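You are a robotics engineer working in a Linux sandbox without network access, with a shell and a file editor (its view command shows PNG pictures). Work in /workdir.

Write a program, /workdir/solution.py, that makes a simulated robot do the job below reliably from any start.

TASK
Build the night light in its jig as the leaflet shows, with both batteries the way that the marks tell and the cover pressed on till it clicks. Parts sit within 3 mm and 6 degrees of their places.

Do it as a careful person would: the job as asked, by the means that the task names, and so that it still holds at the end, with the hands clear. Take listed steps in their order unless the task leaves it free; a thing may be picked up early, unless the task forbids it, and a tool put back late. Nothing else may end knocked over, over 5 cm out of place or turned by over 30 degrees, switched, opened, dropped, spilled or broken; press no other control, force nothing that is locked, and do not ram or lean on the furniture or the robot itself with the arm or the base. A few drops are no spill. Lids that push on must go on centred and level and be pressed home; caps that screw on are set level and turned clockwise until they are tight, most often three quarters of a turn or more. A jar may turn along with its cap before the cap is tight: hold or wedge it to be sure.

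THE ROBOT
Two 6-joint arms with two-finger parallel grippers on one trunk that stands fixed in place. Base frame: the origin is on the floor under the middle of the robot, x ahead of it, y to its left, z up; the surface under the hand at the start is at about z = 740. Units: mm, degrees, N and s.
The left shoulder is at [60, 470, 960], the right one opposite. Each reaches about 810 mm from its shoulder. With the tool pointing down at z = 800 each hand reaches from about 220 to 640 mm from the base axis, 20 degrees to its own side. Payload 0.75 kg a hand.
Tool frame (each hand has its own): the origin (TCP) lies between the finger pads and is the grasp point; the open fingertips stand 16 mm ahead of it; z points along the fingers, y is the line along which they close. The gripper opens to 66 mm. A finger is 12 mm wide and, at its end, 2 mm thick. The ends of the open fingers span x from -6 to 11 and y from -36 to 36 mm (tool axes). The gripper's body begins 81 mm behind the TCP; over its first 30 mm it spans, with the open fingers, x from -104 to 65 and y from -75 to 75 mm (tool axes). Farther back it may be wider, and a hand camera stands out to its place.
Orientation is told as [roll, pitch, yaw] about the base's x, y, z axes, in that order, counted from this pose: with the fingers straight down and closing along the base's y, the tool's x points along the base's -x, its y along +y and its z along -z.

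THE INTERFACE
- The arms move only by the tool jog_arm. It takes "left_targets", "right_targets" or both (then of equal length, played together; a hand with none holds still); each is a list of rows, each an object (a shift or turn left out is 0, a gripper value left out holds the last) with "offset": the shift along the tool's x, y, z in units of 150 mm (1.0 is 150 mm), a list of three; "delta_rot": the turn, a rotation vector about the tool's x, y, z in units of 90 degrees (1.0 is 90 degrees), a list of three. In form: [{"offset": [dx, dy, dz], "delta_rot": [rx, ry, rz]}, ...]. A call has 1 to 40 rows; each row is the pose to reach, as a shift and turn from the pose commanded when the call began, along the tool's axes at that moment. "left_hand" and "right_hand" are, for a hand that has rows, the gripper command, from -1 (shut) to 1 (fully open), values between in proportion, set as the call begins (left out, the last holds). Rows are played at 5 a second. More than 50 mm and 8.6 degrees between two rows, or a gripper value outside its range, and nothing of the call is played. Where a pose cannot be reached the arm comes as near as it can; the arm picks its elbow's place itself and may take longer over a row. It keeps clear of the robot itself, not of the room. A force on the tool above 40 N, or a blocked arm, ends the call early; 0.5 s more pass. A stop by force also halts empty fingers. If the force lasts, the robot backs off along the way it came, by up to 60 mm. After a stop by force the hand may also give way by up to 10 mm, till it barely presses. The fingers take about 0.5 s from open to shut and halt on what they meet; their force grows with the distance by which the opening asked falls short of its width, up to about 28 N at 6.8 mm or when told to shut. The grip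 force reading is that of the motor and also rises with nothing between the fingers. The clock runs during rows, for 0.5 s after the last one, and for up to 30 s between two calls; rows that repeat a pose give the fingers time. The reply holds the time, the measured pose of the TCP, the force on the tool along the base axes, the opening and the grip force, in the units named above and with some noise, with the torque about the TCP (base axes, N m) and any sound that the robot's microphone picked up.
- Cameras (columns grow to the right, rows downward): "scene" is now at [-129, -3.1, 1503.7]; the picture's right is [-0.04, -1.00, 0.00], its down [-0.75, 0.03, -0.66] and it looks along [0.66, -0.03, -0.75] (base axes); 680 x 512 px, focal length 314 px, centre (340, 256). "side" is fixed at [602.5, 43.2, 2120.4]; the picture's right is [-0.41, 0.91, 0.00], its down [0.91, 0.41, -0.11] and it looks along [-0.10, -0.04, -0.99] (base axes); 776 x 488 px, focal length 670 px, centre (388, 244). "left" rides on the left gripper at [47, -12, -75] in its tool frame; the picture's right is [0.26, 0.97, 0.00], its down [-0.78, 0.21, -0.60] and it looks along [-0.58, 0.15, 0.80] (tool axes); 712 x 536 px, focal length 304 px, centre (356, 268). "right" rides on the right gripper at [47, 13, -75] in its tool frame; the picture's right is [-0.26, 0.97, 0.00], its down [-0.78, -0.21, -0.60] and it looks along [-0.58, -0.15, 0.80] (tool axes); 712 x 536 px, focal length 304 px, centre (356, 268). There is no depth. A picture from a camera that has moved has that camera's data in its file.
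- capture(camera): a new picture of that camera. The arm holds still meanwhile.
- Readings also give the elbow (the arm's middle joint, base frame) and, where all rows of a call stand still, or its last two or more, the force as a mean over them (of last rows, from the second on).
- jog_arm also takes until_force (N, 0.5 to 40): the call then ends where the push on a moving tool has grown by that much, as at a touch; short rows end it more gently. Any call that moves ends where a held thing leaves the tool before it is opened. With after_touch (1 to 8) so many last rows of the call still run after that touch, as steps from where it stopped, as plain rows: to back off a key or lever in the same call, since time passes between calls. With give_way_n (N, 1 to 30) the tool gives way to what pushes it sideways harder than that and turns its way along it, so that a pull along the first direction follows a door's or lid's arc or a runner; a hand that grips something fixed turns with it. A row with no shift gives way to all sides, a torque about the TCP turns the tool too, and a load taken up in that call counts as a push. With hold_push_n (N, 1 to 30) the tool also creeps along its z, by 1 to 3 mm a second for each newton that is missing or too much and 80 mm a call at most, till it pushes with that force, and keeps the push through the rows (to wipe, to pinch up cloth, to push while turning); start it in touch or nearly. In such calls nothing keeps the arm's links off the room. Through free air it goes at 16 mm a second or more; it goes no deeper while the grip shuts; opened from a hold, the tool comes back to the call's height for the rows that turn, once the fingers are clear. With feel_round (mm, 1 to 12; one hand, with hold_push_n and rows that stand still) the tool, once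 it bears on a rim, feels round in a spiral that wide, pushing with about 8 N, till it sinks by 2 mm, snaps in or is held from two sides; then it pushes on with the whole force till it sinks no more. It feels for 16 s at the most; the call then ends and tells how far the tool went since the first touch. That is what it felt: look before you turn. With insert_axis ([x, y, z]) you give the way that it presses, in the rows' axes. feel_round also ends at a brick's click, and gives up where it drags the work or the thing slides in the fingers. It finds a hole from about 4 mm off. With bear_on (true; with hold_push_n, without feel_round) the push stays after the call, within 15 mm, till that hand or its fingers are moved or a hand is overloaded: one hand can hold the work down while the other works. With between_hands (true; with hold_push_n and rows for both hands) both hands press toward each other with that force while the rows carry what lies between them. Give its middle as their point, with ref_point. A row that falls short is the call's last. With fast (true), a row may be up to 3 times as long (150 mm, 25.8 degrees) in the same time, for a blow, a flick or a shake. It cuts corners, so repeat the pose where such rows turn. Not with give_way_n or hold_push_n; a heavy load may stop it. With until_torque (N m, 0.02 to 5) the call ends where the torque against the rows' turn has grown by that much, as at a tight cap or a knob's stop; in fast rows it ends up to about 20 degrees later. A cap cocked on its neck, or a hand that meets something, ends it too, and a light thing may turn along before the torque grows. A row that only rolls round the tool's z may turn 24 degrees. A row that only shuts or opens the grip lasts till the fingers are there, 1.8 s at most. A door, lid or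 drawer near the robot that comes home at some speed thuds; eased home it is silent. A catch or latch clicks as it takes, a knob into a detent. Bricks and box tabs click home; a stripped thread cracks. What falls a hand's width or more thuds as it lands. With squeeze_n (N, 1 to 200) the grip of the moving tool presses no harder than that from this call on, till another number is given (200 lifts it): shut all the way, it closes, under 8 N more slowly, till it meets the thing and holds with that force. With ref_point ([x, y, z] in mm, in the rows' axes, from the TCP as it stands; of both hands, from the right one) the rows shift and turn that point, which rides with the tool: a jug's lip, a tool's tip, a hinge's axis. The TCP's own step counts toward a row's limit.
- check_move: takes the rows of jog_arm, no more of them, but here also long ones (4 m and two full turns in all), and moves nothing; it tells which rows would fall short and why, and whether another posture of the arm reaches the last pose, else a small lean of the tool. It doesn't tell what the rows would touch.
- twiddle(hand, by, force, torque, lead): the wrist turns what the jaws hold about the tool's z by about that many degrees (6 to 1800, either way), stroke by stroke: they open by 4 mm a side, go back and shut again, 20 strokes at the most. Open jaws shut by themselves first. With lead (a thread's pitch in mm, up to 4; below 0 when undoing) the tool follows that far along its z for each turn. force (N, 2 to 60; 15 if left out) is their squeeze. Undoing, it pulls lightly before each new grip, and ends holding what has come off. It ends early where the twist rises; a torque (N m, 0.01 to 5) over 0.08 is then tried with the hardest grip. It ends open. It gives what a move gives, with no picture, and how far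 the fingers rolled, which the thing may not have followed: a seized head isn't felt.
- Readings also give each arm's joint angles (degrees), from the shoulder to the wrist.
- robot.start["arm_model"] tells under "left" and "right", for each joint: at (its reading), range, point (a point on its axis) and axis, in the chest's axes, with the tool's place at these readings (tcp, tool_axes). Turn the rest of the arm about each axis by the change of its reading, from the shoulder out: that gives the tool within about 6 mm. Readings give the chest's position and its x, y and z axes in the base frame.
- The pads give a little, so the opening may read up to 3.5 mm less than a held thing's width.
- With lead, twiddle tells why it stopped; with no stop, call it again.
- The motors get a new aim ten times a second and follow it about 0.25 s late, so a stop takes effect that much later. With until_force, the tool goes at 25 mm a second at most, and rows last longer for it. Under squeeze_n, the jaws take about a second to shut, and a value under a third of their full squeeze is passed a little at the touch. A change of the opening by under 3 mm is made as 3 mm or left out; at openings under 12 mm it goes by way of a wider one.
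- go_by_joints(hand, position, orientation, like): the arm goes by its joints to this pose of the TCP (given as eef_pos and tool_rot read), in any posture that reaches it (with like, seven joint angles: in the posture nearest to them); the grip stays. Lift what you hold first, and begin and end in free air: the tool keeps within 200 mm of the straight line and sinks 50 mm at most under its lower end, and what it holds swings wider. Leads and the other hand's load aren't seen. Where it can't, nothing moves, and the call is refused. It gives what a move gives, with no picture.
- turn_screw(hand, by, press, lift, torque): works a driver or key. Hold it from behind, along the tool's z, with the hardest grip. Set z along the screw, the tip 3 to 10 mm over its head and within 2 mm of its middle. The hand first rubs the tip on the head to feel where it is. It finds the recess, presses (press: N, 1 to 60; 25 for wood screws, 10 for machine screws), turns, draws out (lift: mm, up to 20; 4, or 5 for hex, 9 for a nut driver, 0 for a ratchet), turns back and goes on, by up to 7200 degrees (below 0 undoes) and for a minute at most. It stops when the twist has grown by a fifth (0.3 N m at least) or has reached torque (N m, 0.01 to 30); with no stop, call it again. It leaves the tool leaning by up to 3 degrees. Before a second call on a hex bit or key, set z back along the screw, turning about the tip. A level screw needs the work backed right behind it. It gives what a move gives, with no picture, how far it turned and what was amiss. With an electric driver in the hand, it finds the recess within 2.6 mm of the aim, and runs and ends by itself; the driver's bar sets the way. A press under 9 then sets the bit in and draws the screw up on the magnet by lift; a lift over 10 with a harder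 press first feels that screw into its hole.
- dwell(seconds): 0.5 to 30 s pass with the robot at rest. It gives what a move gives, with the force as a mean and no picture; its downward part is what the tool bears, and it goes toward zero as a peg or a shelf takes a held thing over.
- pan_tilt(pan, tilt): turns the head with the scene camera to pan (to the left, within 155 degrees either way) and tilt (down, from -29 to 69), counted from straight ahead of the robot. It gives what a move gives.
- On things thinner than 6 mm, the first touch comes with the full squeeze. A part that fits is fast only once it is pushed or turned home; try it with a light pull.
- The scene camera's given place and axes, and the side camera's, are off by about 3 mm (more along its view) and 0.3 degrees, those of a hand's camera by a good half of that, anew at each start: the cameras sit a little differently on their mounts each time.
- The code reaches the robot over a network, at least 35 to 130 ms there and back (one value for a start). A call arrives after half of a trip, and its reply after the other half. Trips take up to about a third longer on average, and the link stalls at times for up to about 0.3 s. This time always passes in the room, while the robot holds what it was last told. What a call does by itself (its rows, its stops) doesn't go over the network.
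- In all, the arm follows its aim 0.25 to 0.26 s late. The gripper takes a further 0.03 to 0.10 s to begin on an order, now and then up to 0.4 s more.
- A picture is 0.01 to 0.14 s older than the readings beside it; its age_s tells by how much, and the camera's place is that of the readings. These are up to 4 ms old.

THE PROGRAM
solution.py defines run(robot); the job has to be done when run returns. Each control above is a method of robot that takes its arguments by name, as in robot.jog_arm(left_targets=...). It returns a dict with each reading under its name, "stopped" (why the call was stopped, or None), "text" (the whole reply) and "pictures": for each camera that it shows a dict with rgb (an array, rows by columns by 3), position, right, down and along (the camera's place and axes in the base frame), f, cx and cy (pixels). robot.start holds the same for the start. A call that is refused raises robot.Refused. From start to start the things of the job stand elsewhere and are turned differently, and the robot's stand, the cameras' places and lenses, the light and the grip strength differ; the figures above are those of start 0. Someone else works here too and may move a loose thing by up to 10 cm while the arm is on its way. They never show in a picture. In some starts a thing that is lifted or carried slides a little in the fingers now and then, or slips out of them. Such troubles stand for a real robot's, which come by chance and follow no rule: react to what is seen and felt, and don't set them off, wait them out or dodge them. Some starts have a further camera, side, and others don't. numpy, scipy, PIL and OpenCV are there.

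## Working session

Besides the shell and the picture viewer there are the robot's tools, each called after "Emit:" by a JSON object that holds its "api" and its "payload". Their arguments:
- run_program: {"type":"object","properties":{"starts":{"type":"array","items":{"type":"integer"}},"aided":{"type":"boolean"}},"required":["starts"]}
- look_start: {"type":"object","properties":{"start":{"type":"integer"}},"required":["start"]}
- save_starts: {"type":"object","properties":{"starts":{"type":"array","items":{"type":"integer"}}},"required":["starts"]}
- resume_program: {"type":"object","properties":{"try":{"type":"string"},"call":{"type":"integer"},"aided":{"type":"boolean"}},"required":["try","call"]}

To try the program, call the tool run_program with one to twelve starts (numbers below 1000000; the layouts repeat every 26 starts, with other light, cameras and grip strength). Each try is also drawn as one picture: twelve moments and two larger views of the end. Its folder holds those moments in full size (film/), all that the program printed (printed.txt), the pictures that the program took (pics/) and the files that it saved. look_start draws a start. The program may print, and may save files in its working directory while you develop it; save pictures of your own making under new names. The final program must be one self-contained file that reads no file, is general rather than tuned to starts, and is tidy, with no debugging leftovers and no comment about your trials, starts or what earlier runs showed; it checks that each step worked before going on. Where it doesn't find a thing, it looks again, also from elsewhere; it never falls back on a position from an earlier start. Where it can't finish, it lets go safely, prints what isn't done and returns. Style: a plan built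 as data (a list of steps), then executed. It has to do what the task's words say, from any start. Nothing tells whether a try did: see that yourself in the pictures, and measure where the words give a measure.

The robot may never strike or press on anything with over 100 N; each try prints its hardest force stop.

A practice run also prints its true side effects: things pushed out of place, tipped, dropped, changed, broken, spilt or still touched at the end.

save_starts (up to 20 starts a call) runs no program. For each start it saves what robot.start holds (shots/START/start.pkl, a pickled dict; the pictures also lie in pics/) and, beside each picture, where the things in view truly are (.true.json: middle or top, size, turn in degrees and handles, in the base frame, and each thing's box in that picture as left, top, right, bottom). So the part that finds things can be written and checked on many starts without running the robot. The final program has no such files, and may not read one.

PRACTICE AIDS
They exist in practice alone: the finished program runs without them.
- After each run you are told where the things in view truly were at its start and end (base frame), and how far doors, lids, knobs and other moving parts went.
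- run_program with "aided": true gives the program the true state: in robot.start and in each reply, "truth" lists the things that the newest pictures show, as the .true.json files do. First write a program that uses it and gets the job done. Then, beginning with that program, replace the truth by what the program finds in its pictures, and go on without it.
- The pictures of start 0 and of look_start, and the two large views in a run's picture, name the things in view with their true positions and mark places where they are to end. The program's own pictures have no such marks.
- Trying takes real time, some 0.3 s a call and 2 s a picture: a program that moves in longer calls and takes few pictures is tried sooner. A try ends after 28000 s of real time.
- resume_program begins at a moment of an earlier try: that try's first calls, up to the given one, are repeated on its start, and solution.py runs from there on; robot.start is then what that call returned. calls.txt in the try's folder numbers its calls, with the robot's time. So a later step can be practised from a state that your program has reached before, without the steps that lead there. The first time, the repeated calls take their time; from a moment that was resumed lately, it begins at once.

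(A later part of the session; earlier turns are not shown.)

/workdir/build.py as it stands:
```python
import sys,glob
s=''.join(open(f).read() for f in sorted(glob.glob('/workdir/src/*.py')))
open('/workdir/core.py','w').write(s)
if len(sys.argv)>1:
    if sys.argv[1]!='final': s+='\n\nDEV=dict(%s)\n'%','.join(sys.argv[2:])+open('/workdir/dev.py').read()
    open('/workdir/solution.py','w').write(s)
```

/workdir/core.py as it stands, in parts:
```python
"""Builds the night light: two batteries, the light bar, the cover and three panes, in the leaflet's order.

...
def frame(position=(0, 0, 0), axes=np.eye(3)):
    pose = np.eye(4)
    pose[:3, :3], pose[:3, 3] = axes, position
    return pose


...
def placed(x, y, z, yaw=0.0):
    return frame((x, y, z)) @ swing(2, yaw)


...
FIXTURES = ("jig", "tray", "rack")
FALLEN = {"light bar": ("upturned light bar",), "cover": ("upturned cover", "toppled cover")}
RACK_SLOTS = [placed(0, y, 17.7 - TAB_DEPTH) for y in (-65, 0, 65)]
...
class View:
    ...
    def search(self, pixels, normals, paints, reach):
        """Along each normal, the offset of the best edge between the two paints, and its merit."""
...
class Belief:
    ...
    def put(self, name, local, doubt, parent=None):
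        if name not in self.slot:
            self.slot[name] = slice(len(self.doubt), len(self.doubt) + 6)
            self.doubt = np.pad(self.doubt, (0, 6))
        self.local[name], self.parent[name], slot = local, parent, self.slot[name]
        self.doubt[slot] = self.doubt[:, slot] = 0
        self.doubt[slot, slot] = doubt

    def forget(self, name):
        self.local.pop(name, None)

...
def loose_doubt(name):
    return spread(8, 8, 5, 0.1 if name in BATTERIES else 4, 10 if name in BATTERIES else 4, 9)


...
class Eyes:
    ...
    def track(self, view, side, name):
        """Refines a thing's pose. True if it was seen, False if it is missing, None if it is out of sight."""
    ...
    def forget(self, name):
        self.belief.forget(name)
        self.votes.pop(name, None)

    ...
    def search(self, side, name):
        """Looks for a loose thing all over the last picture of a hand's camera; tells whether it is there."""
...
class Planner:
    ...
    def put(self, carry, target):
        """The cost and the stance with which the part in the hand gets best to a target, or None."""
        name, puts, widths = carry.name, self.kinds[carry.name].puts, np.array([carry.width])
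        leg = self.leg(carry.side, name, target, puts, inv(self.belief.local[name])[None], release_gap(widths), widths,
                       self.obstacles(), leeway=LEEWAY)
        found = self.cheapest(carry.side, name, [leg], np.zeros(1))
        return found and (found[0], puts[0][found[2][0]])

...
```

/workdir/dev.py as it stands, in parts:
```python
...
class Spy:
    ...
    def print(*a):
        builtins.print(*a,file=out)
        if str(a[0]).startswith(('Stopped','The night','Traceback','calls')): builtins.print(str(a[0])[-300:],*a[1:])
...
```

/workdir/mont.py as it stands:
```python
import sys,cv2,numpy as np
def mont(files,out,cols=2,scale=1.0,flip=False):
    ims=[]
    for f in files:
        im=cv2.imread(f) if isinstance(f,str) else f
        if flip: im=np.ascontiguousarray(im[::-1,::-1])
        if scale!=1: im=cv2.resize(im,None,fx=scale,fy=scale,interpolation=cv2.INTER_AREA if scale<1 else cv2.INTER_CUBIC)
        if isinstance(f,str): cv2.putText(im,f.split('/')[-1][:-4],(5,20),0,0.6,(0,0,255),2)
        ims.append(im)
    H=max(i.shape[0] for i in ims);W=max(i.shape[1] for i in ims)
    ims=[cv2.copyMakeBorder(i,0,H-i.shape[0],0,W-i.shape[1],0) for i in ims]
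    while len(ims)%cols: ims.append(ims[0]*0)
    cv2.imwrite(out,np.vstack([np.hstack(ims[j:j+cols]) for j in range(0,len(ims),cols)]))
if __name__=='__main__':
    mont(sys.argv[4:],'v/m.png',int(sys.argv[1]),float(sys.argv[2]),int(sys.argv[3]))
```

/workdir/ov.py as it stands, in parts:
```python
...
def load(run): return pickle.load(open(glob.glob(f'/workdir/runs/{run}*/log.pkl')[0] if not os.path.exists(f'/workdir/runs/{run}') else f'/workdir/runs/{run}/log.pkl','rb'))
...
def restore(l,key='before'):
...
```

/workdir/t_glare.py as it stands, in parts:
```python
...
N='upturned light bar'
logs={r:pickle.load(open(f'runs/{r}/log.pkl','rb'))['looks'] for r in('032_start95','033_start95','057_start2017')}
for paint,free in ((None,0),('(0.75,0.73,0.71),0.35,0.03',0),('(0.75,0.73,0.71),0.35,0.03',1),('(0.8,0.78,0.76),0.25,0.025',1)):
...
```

```bash
cd /workdir && cat > t_bar7.py <<'EOF'
import ov,numpy as np
from core import *
N,U='light bar','upturned light bar'
for r in ('032_start95','033_start95','057_start2017','058_start2017'):
    out=[]
    for i,l in enumerate(ov.load(r)['looks']):
        t=[x for x in l['truth'] or [] if 'bar' in x['name']]
        if l['side']=='scene' or not t or t[0].get('tilt',0)<150 or U not in l['tracked']: continue
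        e,view,pic=ov.restore(l,'after');e.view=view;side=l['side']
        if U in e.belief.local and e.belief.parent[U]: continue
        e.forget(U);s=e.search(side,N);e.forget(N)
        e.belief.put(N,placed(*t[0]['centre'],t[0]['yaw'])@frame((0,0,-3.5)),loose_doubt(N))
        out.append((i,s,e.track(view,side,N)))
    print(r,out)
EOF
OMP_NUM_THREADS=1 python t_bar7.py
```

```text
032_start95 [(31, False, None), (33, False, False), (47, False, None), (49, False, False), (63, False, None), (65, False, False), (79, False, None), (81, False, False), (95, False, None), (97, False, False), (111, False, None), (113, False, False), (127, False, None), (129, False, False), (143, False, None), (145, False, False), (159, False, None), (161, False, False), (175, False, None), (176, False, False), (190, False, None), (192, False, False), (206, False, None), (208, False, False), (222, False, None), (224, False, False), (238, False, None), (240, False, False), (254, False, None), (256, False, False), (270, False, None), (272, False, False), (286, False, None), (288, False, False), (302, False, None), (304, False, False), (318, False, None), (319, False, False)]
033_start95 []
057_start2017 [(23, False, False), (24, False, False), (25, False, False), (39, False, False), (40, False, False), (54, False, False), (55, False, False), (69, False, False), (70, False, False), (84, False, False), (85, False, False), (99, False, False), (100, False, False), (114, False, False), (115, False, False), (129, False, False), (130, False, False), (131, False, False), (132, False, False)]
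058_start2017 [(23, False, False), (24, False, False), (25, False, False), (26, False, False), (40, False, False), (41, False, False), (42, False, False), (43, False, False)]
```

```bash
cd /workdir && ls runs/060_start2036 runs/060_start2036/film; cat runs/060_start2036/printed.txt; head -5 runs/060_start2036/calls.txt; grep -n -i "stop\|force" runs/060_start2036/calls.txt | head; wc -l runs/060_start2036/calls.txt; cat src/d_arms.py | sed -n 95,227p
```

```text
runs/060_start2036:
calls.txt
film
film.png
pics
printed.txt
solution.py

runs/060_start2036/film:
00_0s.png
01_22s.png
02_65s.png
03_94s.png
04_140s.png
05_179s.png
06_257s.png
07_320s.png
08_447s.png
09_552s.png
10_717s.png
11_780s.png
The night light is built.
1 2.1 s go_by_joints
2 2.9 s go_by_joints
3 4.4 s go_by_joints
4 5.9 s go_by_joints
5 7.0 s pan_tilt
473 runs/060_start2036/calls.txt
    tools = tool_at(side, np.linspace(start, end, 9))
    way = np.max([apart(a, b) for a, b in zip(tools, tools[1:])], 0) * [8, 32]
    return np.linspace(start, end, int(max(*way, 4 * np.abs(end - start).max()) / pace) + 2)[1:]


FINGER_SECTIONS = ((16, -2, 8, 0.25, 1.95), (-30, -17.7, 17.5, 4.4, 21.2), (-42, -21, 28, 6, 32), (-80, -21, 28, 8, 32))
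GRIPPER_BLOCKS = ((0, 0, 66, 150, -112, -81), (0, 0, 66, 80, -170, -112), (-72, 0, 80, 48, -140, -95),
                  (52, 0, 28, 50, -100, -68))


@lru_cache(maxsize=64)
def finger_solids(gap):
    rings = np.array([[(x, y + gap / 2, z) for x, y in ((x1, y0), (x1, y1), (x0, y1), (x0, y0))]
                      for z, x0, x1, y0, y1 in FINGER_SECTIONS])
    return [Solid(rings[k] * [1, side, 1], rings[k + 1] * [1, side, 1], "finger", k == 0)
            for side in (-1, 1) for k in range(3)]


GRIPPER_BODY = [box(*block, "finger", False) for block in GRIPPER_BLOCKS]


def skin(solids, spacing):
    """Points along the edges of solids."""
    ends = np.vstack([solid.edges for solid in solids])
    points = np.vstack([np.linspace(a, b, int(np.linalg.norm(b - a) / spacing) + 2) for a, b in ends])
    return np.unique(np.round(points, 1), axis=0)


def gripper_points():
    """Points on the shut gripper, their shifts for 1 mm of opening, and the berth that each needs."""
    fingers = finger_solids(0)
    moving = np.vstack([skin(fingers[::3], 4), skin(fingers[1::3] + fingers[2::3], 14)])
    points = np.vstack([moving, skin(GRIPPER_BODY, 14), grid(range(-20, 21, 20), range(-60, 61, 15), -81)])
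    shifts = np.sign(points) * Y / 2 * (np.arange(len(points)) < len(moving))[:, None]
    return points, shifts, np.interp(points[:, 2], (-80, -30, 16), (5, 2, 0))


class Arm:
    """One arm: its readings, and commands that make up for the sag and the friction of its joints.

    aim is the tool pose that the robot was last told, and sent the posture that this should lead to. trim is
    what has to be added to a wished posture hereabouts. drag tells for each joint which way it went last.
    """

    def __init__(self, side):
        self.side, self.aim, self.sent, self.joints, self.gap = side, None, None, None, None
        self.drag, self.trim = np.zeros(6), np.zeros(6)

    def read(self, reply):
        joints = np.delete(reply[f"{self.side}_joint angles"], 2)
        self.joints = sharpen(self.side, joints, read_tool(reply, self.side))
        self.gap = reply[f"{self.side}_finger_gap"]

    def commands(self, postures, calm=0):
        """The joint commands that lead through these postures; in the last calm ones, friction holds the arm sideways."""
        commands = []
        for index, posture in enumerate(postures + self.trim):
            self.drag = np.clip(self.drag + (posture - self.sent) / (0.03 + 0.06 * FRICTION), -1, 1)
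            self.drag *= EASING if index >= len(postures) - calm else 1
            self.sent = posture
            commands.append(np.clip(posture - sag(self.side, posture) + FRICTION * self.drag, LOWEST, HIGHEST))
        return commands


class Arms:
    """The robot's calls. clicks counts the clicks that it has heard."""

    def __init__(self, robot):
        self.robot, self.arms, self.clicks = robot, {side: Arm(side) for side in SIDES}, 0
        for arm in self.arms.values():
            arm.read(robot.start)

    def __getitem__(self, side):
        return self.arms[side]

    def call(self, control, **arguments):
        try:
            reply = getattr(self.robot, control)(**arguments)
        except self.robot.Refused as refusal:
            raise Trouble(f"{control} was refused: {refusal}") from refusal
        self.clicks += any(sound in str(reply.get("heard")) for sound in ("snap", "click"))
        return reply

    def picture(self, camera):
        return self.call("capture", camera=camera)["pictures"][camera]

    def move(self, side, aim, control, **arguments):
        """Makes a call that moves an arm; aim is its commanded pose afterwards, unless the call is cut short."""
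        reply = self.call(control, **arguments)
        for arm in self.arms.values():
            arm.read(reply)
        self[side].aim = None if reply["stopped"] or "commanded pose is now" in reply["text"] else aim
        if aim is not None and self[side].aim is None:
            raise Trouble(f"the {side} arm was stopped: {reply['stopped']}")

    def go(self, side, posture):
        """Goes by the joints, through free air; this also makes the commanded pose known."""
        arm = self[side]
        arm.sent, arm.drag, arm.trim = arm.joints, np.zeros(6), np.zeros(6)
        command = arm.commands(posture[None])[0]
        aim = tool_at(side, command)
        angles = Rotation.from_matrix(aim[:3, :3] @ TOOL_DOWN).as_euler("xyz", degrees=True)
        self.move(side, aim, "go_by_joints", hand=side, position=aim[:3, 3].tolist(), orientation=angles.tolist(),
                  like=np.insert(command, 2, 0).tolist())

    def relax(self, side):
        """Takes the load off an arm where it stands."""
        self.go(side, self[side].joints)

    def jog(self, side, aims, **options):
        twists = [to_twist(inv(self[side].aim) @ aim) for aim in aims]
        rows = [{"offset": (twist[:3] / 150).tolist(), "delta_rot": (twist[3:] / 90).tolist()} for twist in twists]
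        self.move(side, aims[-1], "jog_arm", **{f"{side}_targets": rows}, **options)

    def follow(self, side, postures, calm=0):
        commands = [joints_for(side, self[side].aim), *self[side].commands(postures, calm)]
        commands = np.vstack([between(side, a, b, 32) for a, b in zip(commands, commands[1:] + commands[-1:])])
        for first in range(0, len(commands), 40):
            self.jog(side, tool_at(side, commands[first:first + 40]))

    def grip(self, side, gap):
        self.jog(side, [self[side].aim] * 3, **{f"{side}_hand": float(np.clip(gap / 33 - 1, -1, 1))})

    def push_till_click(self, side, forces):
        """Bears down ever harder, along the way in which the shoulder yields; tells whether something clicked."""
        arm, clicks = self[side], self.clicks
        axis = unit(joint_slopes(side, arm.joints, tool_at(side, arm.joints))[:3, 1])
        rows = [{"offset": [0, 0, 0], "delta_rot": [0, 0, 0]}] * 15
        for force in forces:
            if self.clicks == clicks:
                self.move(side, None, "jog_arm", **{f"{side}_targets": rows}, hold_push_n=force, insert_axis=axis.tolist())
        self.relax(side)
        return self.clicks > clicks
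```

```bash
cd /workdir && sed -n '45,135p;230,245p' runs/060_start2036/calls.txt | paste - - - - | column -t | cut -c1-200
```

```text
bash: column: command not found
```

View /workdir/runs/060_start2036/film.png

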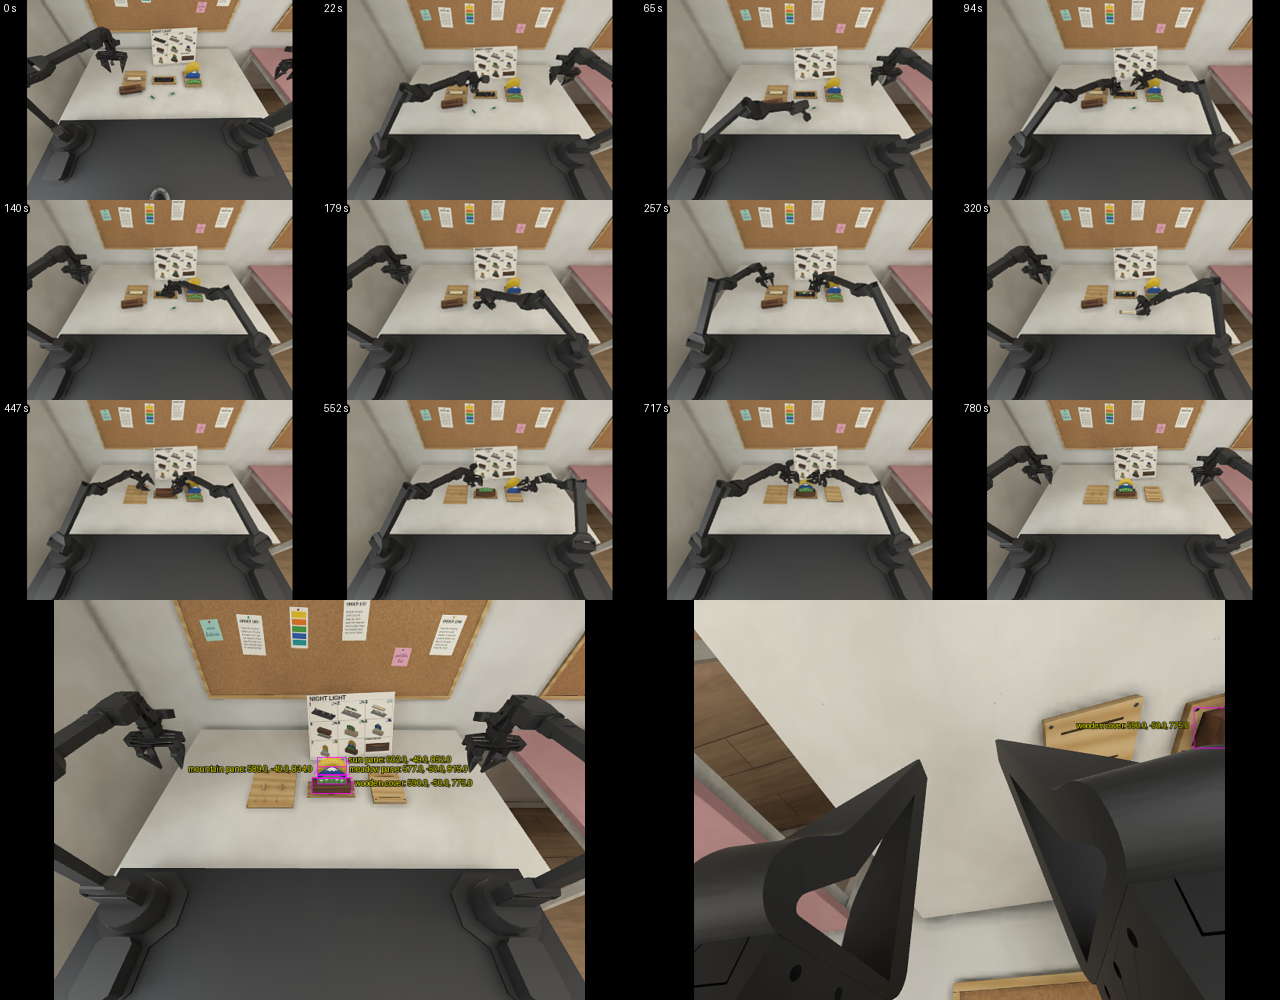

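```bash
cd /workdir && for n in 58 76 112 128 240; do sed -n "$((n-7)),$((n+2))p" runs/060_start2036/calls.txt | tr '\n' '|'; echo; done; grep -c go_by_joints runs/060_start2036/calls.txt
```

```text
51 103.7 s jog_arm|52 104.9 s jog_arm|53 106.1 s jog_arm|54 106.1 s capture|55 106.3 s capture|56 110.0 s jog_arm|57 113.5 s jog_arm|58 114.3 s go_by_joints|59 115.7 s jog_arm|60 117.5 s jog_arm|
69 133.9 s jog_arm|70 135.8 s jog_arm|71 136.8 s jog_arm|72 140.4 s jog_arm|73 144.0 s jog_arm|74 147.5 s jog_arm|75 150.1 s jog_arm|76 150.9 s go_by_joints|77 152.7 s jog_arm|78 155.7 s jog_arm|
105 204.4 s jog_arm|106 205.5 s jog_arm|107 206.7 s jog_arm|108 206.8 s capture|109 206.9 s capture|110 210.6 s jog_arm|111 214.2 s jog_arm|112 215.0 s go_by_joints|113 216.3 s jog_arm|114 218.3 s jog_arm|
121 223.3 s capture|122 225.6 s jog_arm|123 227.6 s jog_arm|124 228.8 s jog_arm|125 229.7 s jog_arm|126 233.4 s jog_arm|127 237.0 s jog_arm|128 237.8 s go_by_joints|129 239.8 s jog_arm|130 242.5 s jog_arm|
233 447.4 s jog_arm|234 448.6 s jog_arm|235 448.6 s capture|236 448.8 s capture|237 452.9 s jog_arm|238 456.5 s jog_arm|239 460.1 s jog_arm|240 460.9 s go_by_joints|241 462.3 s jog_arm|242 464.9 s jog_arm|
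9
```

```bash
cd /workdir && python build.py final && cp solution.py old/solution_063.py && rm -rf old/src_063 && cp -r src old/src_063 && diff solution.py old/solution_060.py; python -c "import solution; print('ok', len(solution.PLAN))"; grep -n "open(\|truth\|pickle\|DEV" solution.py
```

```text
111c111
<     "glow": ((0.98, 0.945, 0.855), 0.17, 0.013),
---
>     "glow": ((1.05, 1.02, 0.94), 0.1, 0.013),
ok 15
```

Emit:
{"api": "run_program", "payload": {"starts": [2038,2039,2040,2041,2042,2043,2044,2045,2046,2047,2048,2049]}}

```text
start 2038: the program ran to its end; ended at 598 s after 332 calls; force stops 0; side effects: none; picture: runs/063_start2038/film.png
truly, at the start (base frame, mm): light bar middle [550.0, 260.0, 759.0], turned -90.0 degrees; meadow pane middle [485.0, -250.0, 776.0], turned -90.0 degrees; mountain pane middle [550.0, -250.0, 795.0], turned -90.0 degrees; sun pane middle [615.0, -250.0, 814.0], turned -90.0 degrees; battery middle [442.0, 35.0, 747.0], turned 23.0 degrees; battery middle [420.0, 221.0, 752.0], turned -5.0 degrees; wooden cover middle [618.0, 288.0, 769.0], turned 96.0 degrees; night light chassis middle [540.0, 0.0, 764.0], turned -90.0 degrees
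truly, at the end (base frame, mm): light bar middle [539.0, 0.0, 777.0], turned -90.0 degrees; meadow pane middle [528.0, -1.0, 815.0], turned -90.0 degrees; mountain pane middle [540.0, 0.0, 834.0], turned -90.0 degrees; sun pane middle [552.0, 0.0, 852.0], turned -90.0 degrees; battery middle [540.0, -29.0, 765.0], turned -90.0 degrees; battery middle [540.0, 29.0, 765.0], turned -91.0 degrees; wooden cover middle [540.0, 0.0, 775.0], turned 90.0 degrees
The night light is built.

start 2039: the program ran to its end; ended at 578 s after 347 calls; force stops 0; side effects: none; picture: runs/063_start2039/film.png
truly, at the start (base frame, mm): light bar middle [550.0, 260.0, 759.0], turned -90.0 degrees; meadow pane middle [485.0, -250.0, 776.0], turned -90.0 degrees; mountain pane middle [550.0, -250.0, 795.0], turned -90.0 degrees; sun pane middle [615.0, -250.0, 814.0], turned -90.0 degrees; battery middle [385.0, 226.0, 747.0], turned 133.0 degrees; battery middle [487.0, -14.0, 747.0], turned 94.0 degrees; wooden cover middle [404.0, 104.0, 766.0], turned 43.0 degrees; night light chassis middle [540.0, 0.0, 764.0], turned -90.0 degrees
truly, at the end (base frame, mm): light bar middle [541.0, 0.0, 777.0], turned -90.0 degrees; meadow pane middle [529.0, 0.0, 815.0], turned -90.0 degrees; mountain pane middle [541.0, 0.0, 834.0], turned -90.0 degrees; sun pane middle [552.0, 0.0, 852.0], turned -90.0 degrees; battery middle [541.0, 29.0, 765.0], turned -89.0 degrees; battery middle [541.0, -29.0, 765.0], turned -90.0 degrees; wooden cover middle [541.0, 0.0, 775.0], turned 90.0 degrees
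The night light is built.

start 2040: the program ran to its end; ended at 662 s after 374 calls; force stops 0; side effects: none; picture: runs/063_start2040/film.png
truly, at the start (base frame, mm): light bar middle [550.0, 160.0, 759.0], turned -90.0 degrees; meadow pane middle [485.0, -350.0, 776.0], turned -90.0 degrees; mountain pane middle [550.0, -350.0, 795.0], turned -90.0 degrees; sun pane middle [615.0, -350.0, 814.0], turned -90.0 degrees; battery middle [572.0, 321.0, 747.0], turned -75.0 degrees; battery middle [477.0, -157.0, 747.0], turned 61.0 degrees; wooden cover middle [649.0, 140.0, 769.0], turned -109.0 degrees; night light chassis middle [540.0, -100.0, 764.0], turned -90.0 degrees
truly, at the end (base frame, mm): light bar middle [539.0, -100.0, 777.0], turned -90.0 degrees; meadow pane middle [528.0, -99.0, 815.0], turned -90.0 degrees; mountain pane middle [540.0, -99.0, 834.0], turned -90.0 degrees; sun pane middle [552.0, -100.0, 852.0], turned -90.0 degrees; battery middle [540.0, -71.0, 766.0], turned -91.0 degrees; battery middle [540.0, -129.0, 765.0], turned -90.0 degrees; wooden cover middle [540.0, -100.0, 775.0], turned 90.0 degrees
The night light is built.

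start 2041: the program ran to its end; ended at 554 s after 343 calls; force stops 0; side effects: none; picture: runs/063_start2041/film.png
truly, at the start (base frame, mm): light bar middle [550.0, 310.0, 759.0], turned -90.0 degrees; meadow pane middle [485.0, -200.0, 776.0], turned -90.0 degrees; mountain pane middle [550.0, -200.0, 795.0], turned -90.0 degrees; sun pane middle [615.0, -200.0, 814.0], turned -90.0 degrees; battery middle [367.0, 121.0, 747.0], turned -23.0 degrees; battery middle [503.0, 353.0, 755.0], turned 98.0 degrees; wooden cover middle [620.0, 310.0, 769.0], turned -90.0 degrees; night light chassis middle [540.0, 50.0, 764.0], turned -90.0 degrees
truly, at the end (base frame, mm): light bar middle [540.0, 50.0, 777.0], turned 90.0 degrees; meadow pane middle [528.0, 50.0, 815.0], turned -90.0 degrees; mountain pane middle [540.0, 50.0, 834.0], turned -90.0 degrees; sun pane middle [552.0, 50.0, 852.0], turned -90.0 degrees; battery middle [540.0, 20.0, 765.0], turned -90.0 degrees; battery middle [540.0, 78.0, 765.0], turned -90.0 degrees; wooden cover middle [540.0, 49.0, 775.0], turned -90.0 degrees
The night light is built.

start 2042: the program ran to its end; ended at 687 s after 407 calls; force stops 0; side effects: none; picture: runs/063_start2042/film.png
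truly, at the start (base frame, mm): light bar middle [600.0, 210.0, 759.0], turned -90.0 degrees; meadow pane middle [535.0, -300.0, 776.0], turned -90.0 degrees; mountain pane middle [600.0, -300.0, 795.0], turned -90.0 degrees; sun pane middle [665.0, -300.0, 814.0], turned -90.0 degrees; battery middle [446.0, -53.0, 747.0], turned 100.0 degrees; battery middle [662.0, 211.0, 755.0], turned -12.0 degrees; wooden cover middle [454.0, 207.0, 766.0], turned 73.0 degrees
truly, at the end (base frame, mm): light bar middle [589.0, -49.0, 777.0], turned -90.0 degrees; meadow pane middle [577.0, -51.0, 815.0], turned -90.0 degrees; mountain pane middle [590.0, -50.0, 834.0], turned -90.0 degrees; sun pane middle [602.0, -50.0, 852.0], turned -90.0 degrees; battery middle [590.0, -79.0, 765.0], turned -90.0 degrees; battery middle [590.0, -21.0, 765.0], turned -90.0 degrees; wooden cover middle [590.0, -50.0, 775.0], turned 90.0 degrees
The night light is built.

start 2043: the program ran to its end; ended at 622 s after 358 calls; force stops 0; side effects: none; picture: runs/063_start2043/film.png
truly, at the start (base frame, mm): light bar middle [600.0, 210.0, 759.0], turned -90.0 degrees; meadow pane middle [535.0, -300.0, 776.0], turned -90.0 degrees; mountain pane middle [600.0, -300.0, 795.0], turned -90.0 degrees; sun pane middle [665.0, -300.0, 814.0], turned -90.0 degrees; battery middle [471.0, 78.0, 747.0], turned -175.0 degrees; battery middle [491.0, 163.0, 755.0], turned -173.0 degrees; wooden cover middle [403.0, -52.0, 761.0], turned 128.0 degrees; night light chassis middle [590.0, -50.0, 764.0], turned -90.0 degrees
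truly, at the end (base frame, mm): light bar middle [590.0, -50.0, 777.0], turned -90.0 degrees; meadow pane middle [578.0, -49.0, 815.0], turned -90.0 degrees; mountain pane middle [589.0, -50.0, 834.0], turned -90.0 degrees; sun pane middle [602.0, -50.0, 852.0], turned -90.0 degrees; battery middle [590.0, -79.0, 765.0], turned -90.0 degrees; battery middle [590.0, -21.0, 765.0], turned -90.0 degrees; wooden cover middle [590.0, -50.0, 775.0], turned 90.0 degrees
The night light is built.

start 2044: the program ran to its end; ended at 570 s after 327 calls; force stops 0; side effects: none; picture: runs/063_start2044/film.png
truly, at the start (base frame, mm): light bar middle [550.0, 310.0, 759.0], turned -90.0 degrees; meadow pane middle [485.0, -200.0, 776.0], turned -90.0 degrees; mountain pane middle [550.0, -200.0, 795.0], turned -90.0 degrees; sun pane middle [615.0, -200.0, 814.0], turned -90.0 degrees; battery middle [620.0, 245.0, 755.0], turned -6.0 degrees; battery middle [736.0, 304.0, 747.0], turned 103.0 degrees; wooden cover middle [335.0, 29.0, 761.0], turned -67.0 degrees
truly, at the end (base frame, mm): light bar middle [540.0, 51.0, 777.0], turned -90.0 degrees; meadow pane middle [529.0, 51.0, 815.0], turned -90.0 degrees; mountain pane middle [540.0, 51.0, 834.0], turned -90.0 degrees; sun pane middle [552.0, 51.0, 852.0], turned -90.0 degrees; battery middle [540.0, 21.0, 765.0], turned -90.0 degrees; battery middle [540.0, 79.0, 765.0], turned -89.0 degrees; wooden cover middle [540.0, 50.0, 775.0], turned 90.0 degrees
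The night light is built.

start 2045: the program ran to its end; ended at 559 s after 331 calls; force stops 0; side effects: none; picture: runs/063_start2045/film.png
truly, at the start (base frame, mm): light bar middle [550.0, 160.0, 759.0], turned -90.0 degrees; meadow pane middle [485.0, -350.0, 776.0], turned -90.0 degrees; mountain pane middle [550.0, -350.0, 795.0], turned -90.0 degrees; sun pane middle [615.0, -350.0, 814.0], turned -90.0 degrees; battery middle [418.0, -95.0, 747.0], turned 117.0 degrees; battery middle [613.0, -197.0, 747.0], turned 142.0 degrees; wooden cover middle [553.0, 342.0, 761.0], turned 2.0 degrees; night light chassis middle [540.0, -100.0, 764.0], turned -90.0 degrees
truly, at the end (base frame, mm): light bar middle [540.0, -100.0, 777.0], turned -90.0 degrees; meadow pane middle [529.0, -100.0, 815.0], turned -90.0 degrees; mountain pane middle [540.0, -99.0, 834.0], turned -90.0 degrees; sun pane middle [553.0, -99.0, 852.0], turned -90.0 degrees; battery middle [541.0, -71.0, 765.0], turned -90.0 degrees; battery middle [541.0, -129.0, 766.0], turned -90.0 degrees; wooden cover middle [540.0, -100.0, 775.0], turned -90.0 degrees
The night light is built.

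start 2046: the program ran to its end; ended at 497 s after 306 calls; force stops 0; side effects: none; picture: runs/063_start2046/film.png
truly, at the start (base frame, mm): light bar middle [550.0, 260.0, 759.0], turned -90.0 degrees; meadow pane middle [485.0, -250.0, 776.0], turned -90.0 degrees; mountain pane middle [550.0, -250.0, 795.0], turned -90.0 degrees; sun pane middle [615.0, -250.0, 814.0], turned -90.0 degrees; battery middle [372.0, -8.0, 747.0], turned 156.0 degrees; battery middle [471.0, 149.0, 752.0], turned -75.0 degrees; wooden cover middle [705.0, 251.0, 767.0], turned -15.0 degrees; night light chassis middle [540.0, 0.0, 764.0], turned -90.0 degrees
truly, at the end (base frame, mm): light bar middle [540.0, 0.0, 777.0], turned -90.0 degrees; meadow pane middle [528.0, 0.0, 815.0], turned -90.0 degrees; mountain pane middle [541.0, 0.0, 834.0], turned -90.0 degrees; sun pane middle [552.0, 0.0, 852.0], turned -90.0 degrees; battery middle [540.0, -29.0, 765.0], turned -91.0 degrees; battery middle [540.0, 29.0, 765.0], turned -90.0 degrees; wooden cover middle [540.0, 0.0, 775.0], turned -90.0 degrees
The night light is built.

start 2047: the program ran to its end; ended at 632 s after 353 calls; force stops 0; side effects: none; picture: runs/063_start2047/film.png
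truly, at the start (base frame, mm): light bar middle [550.0, 160.0, 759.0], turned -90.0 degrees; meadow pane middle [485.0, -350.0, 776.0], turned -90.0 degrees; mountain pane middle [550.0, -350.0, 795.0], turned -90.0 degrees; sun pane middle [615.0, -350.0, 814.0], turned -90.0 degrees; battery middle [333.0, 159.0, 747.0], turned -72.0 degrees; battery middle [618.0, 276.0, 752.0], turned 80.0 degrees; wooden cover middle [664.0, 112.0, 769.0], turned 116.0 degrees; night light chassis middle [540.0, -100.0, 764.0], turned -90.0 degrees
truly, at the end (base frame, mm): light bar middle [539.0, -100.0, 777.0], turned -90.0 degrees; meadow pane middle [528.0, -99.0, 815.0], turned -90.0 degrees; mountain pane middle [539.0, -100.0, 834.0], turned -90.0 degrees; sun pane middle [551.0, -99.0, 852.0], turned -90.0 degrees; battery middle [540.0, -129.0, 765.0], turned -89.0 degrees; battery middle [540.0, -71.0, 765.0], turned -91.0 degrees; wooden cover middle [540.0, -100.0, 775.0], turned 90.0 degrees
The night light is built.

start 2048: the program ran to its end; ended at 512 s after 302 calls; force stops 0; side effects: none; picture: runs/063_start2048/film.png
truly, at the start (base frame, mm): light bar middle [550.0, 160.0, 759.0], turned -90.0 degrees; meadow pane middle [485.0, -350.0, 776.0], turned -90.0 degrees; mountain pane middle [550.0, -350.0, 795.0], turned -90.0 degrees; sun pane middle [615.0, -350.0, 814.0], turned -90.0 degrees; battery middle [440.0, -101.0, 747.0], turned 180.0 degrees; battery middle [360.0, 52.0, 747.0], turned -131.0 degrees; wooden cover middle [643.0, -114.0, 761.0], turned -95.0 degrees; night light chassis middle [540.0, -100.0, 764.0], turned -90.0 degrees
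truly, at the end (base frame, mm): light bar middle [541.0, -100.0, 777.0], turned -90.0 degrees; meadow pane middle [528.0, -99.0, 815.0], turned -90.0 degrees; mountain pane middle [540.0, -99.0, 834.0], turned -90.0 degrees; sun pane middle [553.0, -99.0, 852.0], turned -90.0 degrees; battery middle [541.0, -129.0, 765.0], turned -90.0 degrees; battery middle [541.0, -71.0, 765.0], turned -90.0 degrees; wooden cover middle [540.0, -100.0, 775.0], turned -90.0 degrees
The night light is built.

start 2049: the program ran to its end; ended at 480 s after 288 calls; force stops 0; side effects: none; picture: runs/063_start2049/film.png
truly, at the start (base frame, mm): light bar middle [550.0, 260.0, 759.0], turned -90.0 degrees; meadow pane middle [485.0, -250.0, 776.0], turned -90.0 degrees; mountain pane middle [550.0, -250.0, 795.0], turned -90.0 degrees; sun pane middle [615.0, -250.0, 814.0], turned -90.0 degrees; battery middle [457.0, 199.0, 755.0], turned -101.0 degrees; battery middle [362.0, -11.0, 747.0], turned 41.0 degrees; wooden cover middle [677.0, 296.0, 768.0], turned 28.0 degrees; night light chassis middle [540.0, 0.0, 764.0], turned -90.0 degrees
truly, at the end (base frame, mm): light bar middle [539.0, -1.0, 777.0], turned -90.0 degrees; meadow pane middle [528.0, -1.0, 815.0], turned -90.0 degrees; mountain pane middle [539.0, -1.0, 834.0], turned -90.0 degrees; sun pane middle [552.0, 0.0, 852.0], turned -90.0 degrees; battery middle [540.0, 29.0, 765.0], turned -90.0 degrees; battery middle [540.0, -29.0, 765.0], turned -90.0 degrees; wooden cover middle [540.0, 0.0, 775.0], turned -90.0 degrees
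The night light is built.
```

```bash
cd /workdir && cmp solution.py old/solution_063.py && for s in $(seq 2038 2049); do d=runs/063_start$s; echo $s pics $(ls $d/pics/*.png 2>/dev/null | wc -l) scene $(ls $d/pics/*scene*.png | wc -l) pan $(grep -c pan_tilt $d/calls.txt) joints $(grep go_by_joints $d/calls.txt | cut -d' ' -f1 | tr '\n' ' ') dwell $(grep -c dwell $d/calls.txt); done; ls runs/063_start2038/pics | head; python - <<'EOF'
import cv2,glob,numpy as np,json
from mont import mont
J={0:(540,0),2:(540,0),4:(540,0),9:(540,0),10:(540,0),11:(540,0),18:(540,0),21:(540,0),22:(540,0),23:(540,0),24:(540,0),6:(590,0),8:(590,-50),14:(590,-50),15:(590,-50),13:(540,50),16:(540,50)}
ims=[]
for s in range(2038,2050):
    f=sorted(glob.glob(f'runs/063_start{s}/film/*.png'))[-1];im=cv2.imread(f);h,w=im.shape[:2]
    im=cv2.resize(im[int(h*.3):int(h*.68),int(w*.28):int(w*.75)],(480,292),interpolation=cv2.INTER_CUBIC);cv2.putText(im,str(s),(5,20),0,.6,(255,0,0),2);ims.append(im)
mont(ims,'v/m.png',3)
EOF
```

```text
2038 pics 124 scene 2 pan 1 joints 1 2 3 4 68 105 119 212 dwell 0
2039 pics 132 scene 2 pan 1 joints 1 2 3 4 55 113 182 dwell 3
2040 pics 136 scene 2 pan 1 joints 1 2 3 4 79 115 250 dwell 0
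2041 pics 127 scene 2 pan 1 joints 1 2 3 4 57 95 112 129 195 dwell 1
2042 pics 152 scene 2 pan 1 joints 1 2 3 4 61 76 111 203 219 dwell 5
2043 pics 130 scene 2 pan 1 joints 1 2 3 4 79 95 149 239 dwell 0
2044 pics 125 scene 2 pan 1 joints 1 2 3 4 78 117 183 dwell 1
2045 pics 124 scene 2 pan 1 joints 1 2 3 4 57 94 203 dwell 0
2046 pics 117 scene 2 pan 1 joints 1 2 3 4 64 78 113 184 dwell 0
2047 pics 128 scene 2 pan 1 joints 1 2 3 4 80 116 130 241 dwell 0
2048 pics 116 scene 2 pan 1 joints 1 2 3 4 58 94 182 dwell 0
2049 pics 113 scene 2 pan 1 joints 1 2 3 4 56 93 169 dwell 0
000_left.json
000_left.png
000_right.json
000_right.png
000_scene.json
000_scene.png
000_side.json
000_side.png
007_scene.json
007_scene.png
```

View /workdir/v/m.png

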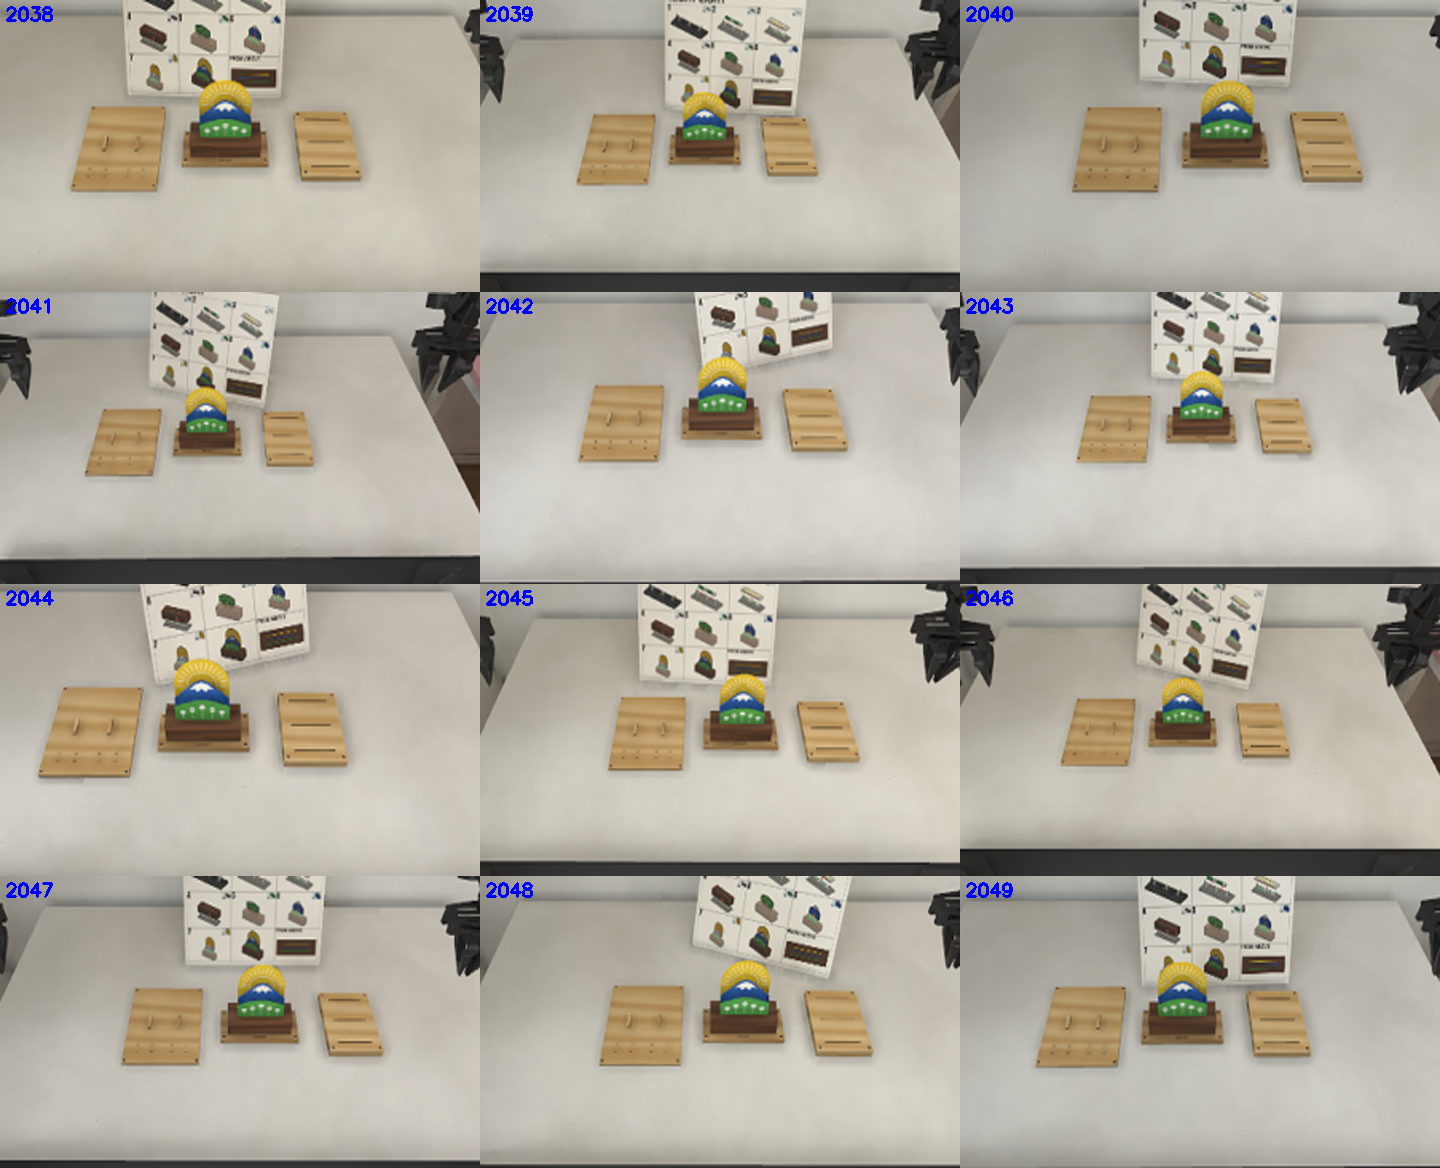

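```bash
cd /workdir && cat runs/063_start2038/pics/010_*.json 2>/dev/null | head -c 600; ls runs/063_start2038/pics | sed -n 11,14p; cat > t_pol.py <<'EOF'
import cv2,glob,numpy as np,json,re
from mont import mont
from core import *
JIG={2038:(540,0),2039:(540,0),2040:(540,-100),2041:(540,50),2042:(590,-50),2043:(590,-50),2044:(540,50),2045:(540,-100),2046:(540,0),2047:(540,-100),2048:(540,-100),2049:(540,0)}
ims=[]
for s,(jx,jy) in JIG.items():
    best=(-1,None,None)
    P=np.stack(np.meshgrid(np.arange(45,-45,-.25),np.arange(85,-85,-.25),indexing='ij'),-1);P=np.concatenate([P+[jx,jy],np.full(P.shape[:2]+(1,),762.)],-1)
    for f in sorted(glob.glob(f'runs/063_start{s}/pics/*.json')):
        if not re.search(r'_(left|right)\.json',f): continue
        j=json.load(open(f));j=j.get('camera',j) if isinstance(j.get('camera'),dict) else j
        R=np.array([j['right'],j['down'],j['along']]);Q=(P-j['position'])@R.T
        if Q[...,2].min()<20 or Q[...,2].mean()>300: continue
        px=(np.array([j['cx'],j['cy']])+j['f']*Q[...,:2]/Q[...,2:]).astype(np.float32)
        w=cv2.remap(cv2.imread(f[:-4]+'png'),px,None,cv2.INTER_LINEAR);b,g,r=np.moveaxis(w.astype(float),-1,0)
        green=(g>1.5*r)&(g>1.15*b)&(g>40);red=(r>1.8*g)&(r>90)
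        h=green.shape[1]//2
        sc=min(green[:,:h-20].sum(),green[:,h+20:].sum(),4500)*min(red[:,:h].sum(),red[:,h:].sum(),300)
        if sc>best[0]: best=(sc,w,f)
    im=cv2.resize(best[1],(480,254));cv2.putText(im,f'{s} '+best[2].split('/')[-1][:-5],(5,20),0,.6,(255,255,0),2);ims.append(im)
mont(ims,'v/m.png',3)
EOF
python t_pol.py
```

```text
{"position": [369.9, 457.3, 1109.5], "right": [-0.2579, 0.9662, -0.0007], "down": [0.7734, 0.2069, 0.5992], "along": [0.5791, 0.1541, -0.8006], "f": 304.0, "cx": 356.0, "cy": 268.0, "age_s": 0.04}010_left.json
010_left.png
012_left.json
012_left.png
```

View /workdir/v/m.png

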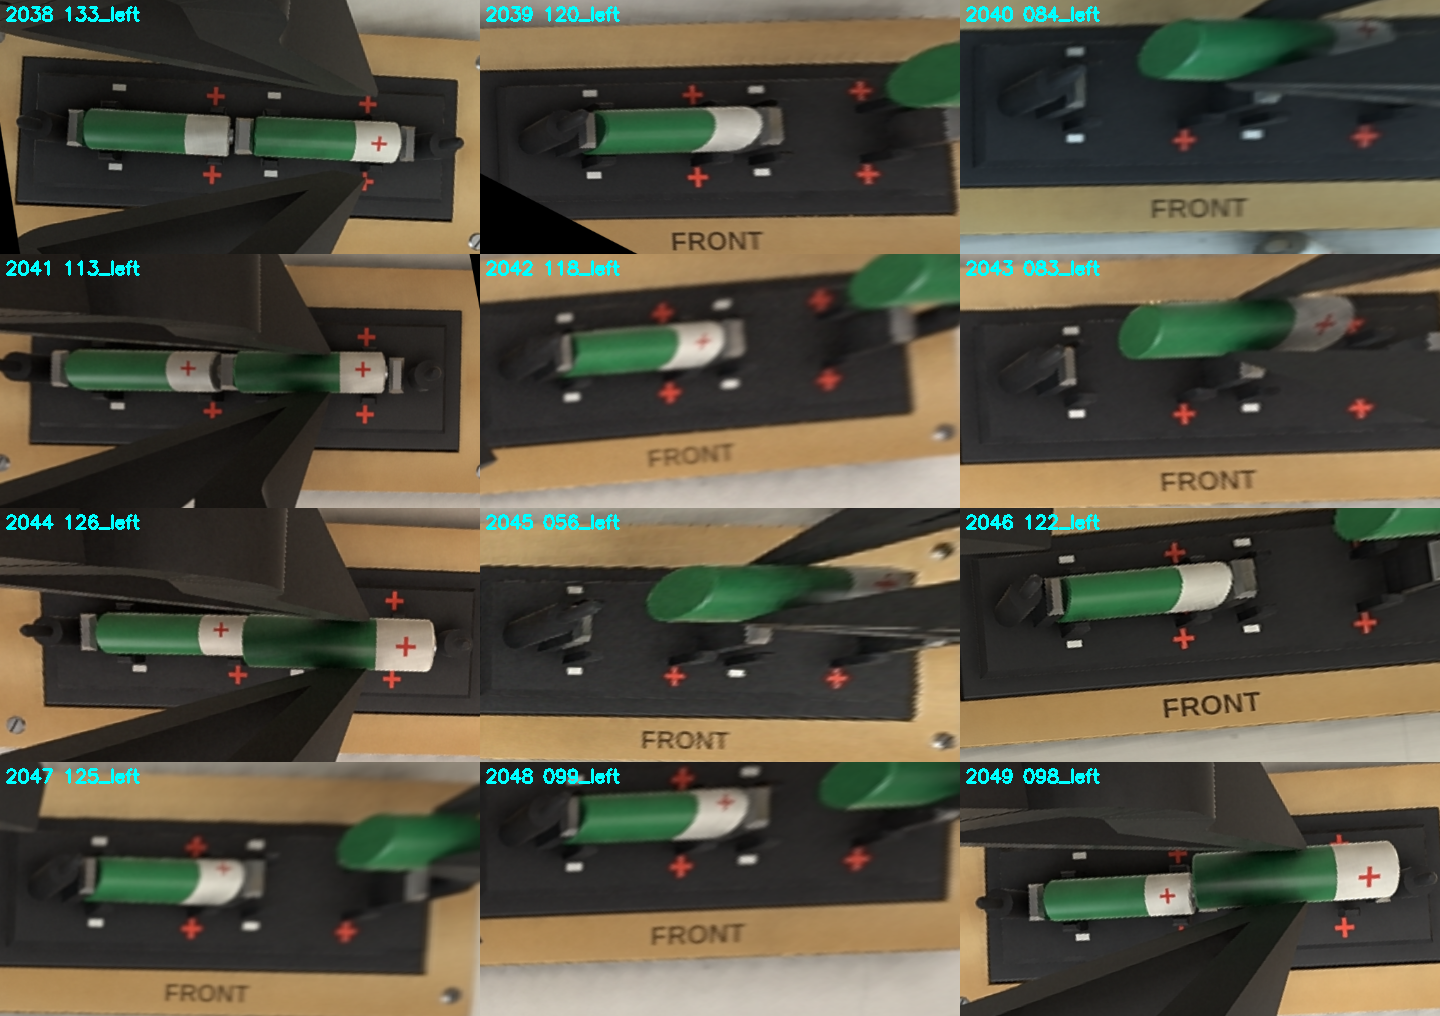

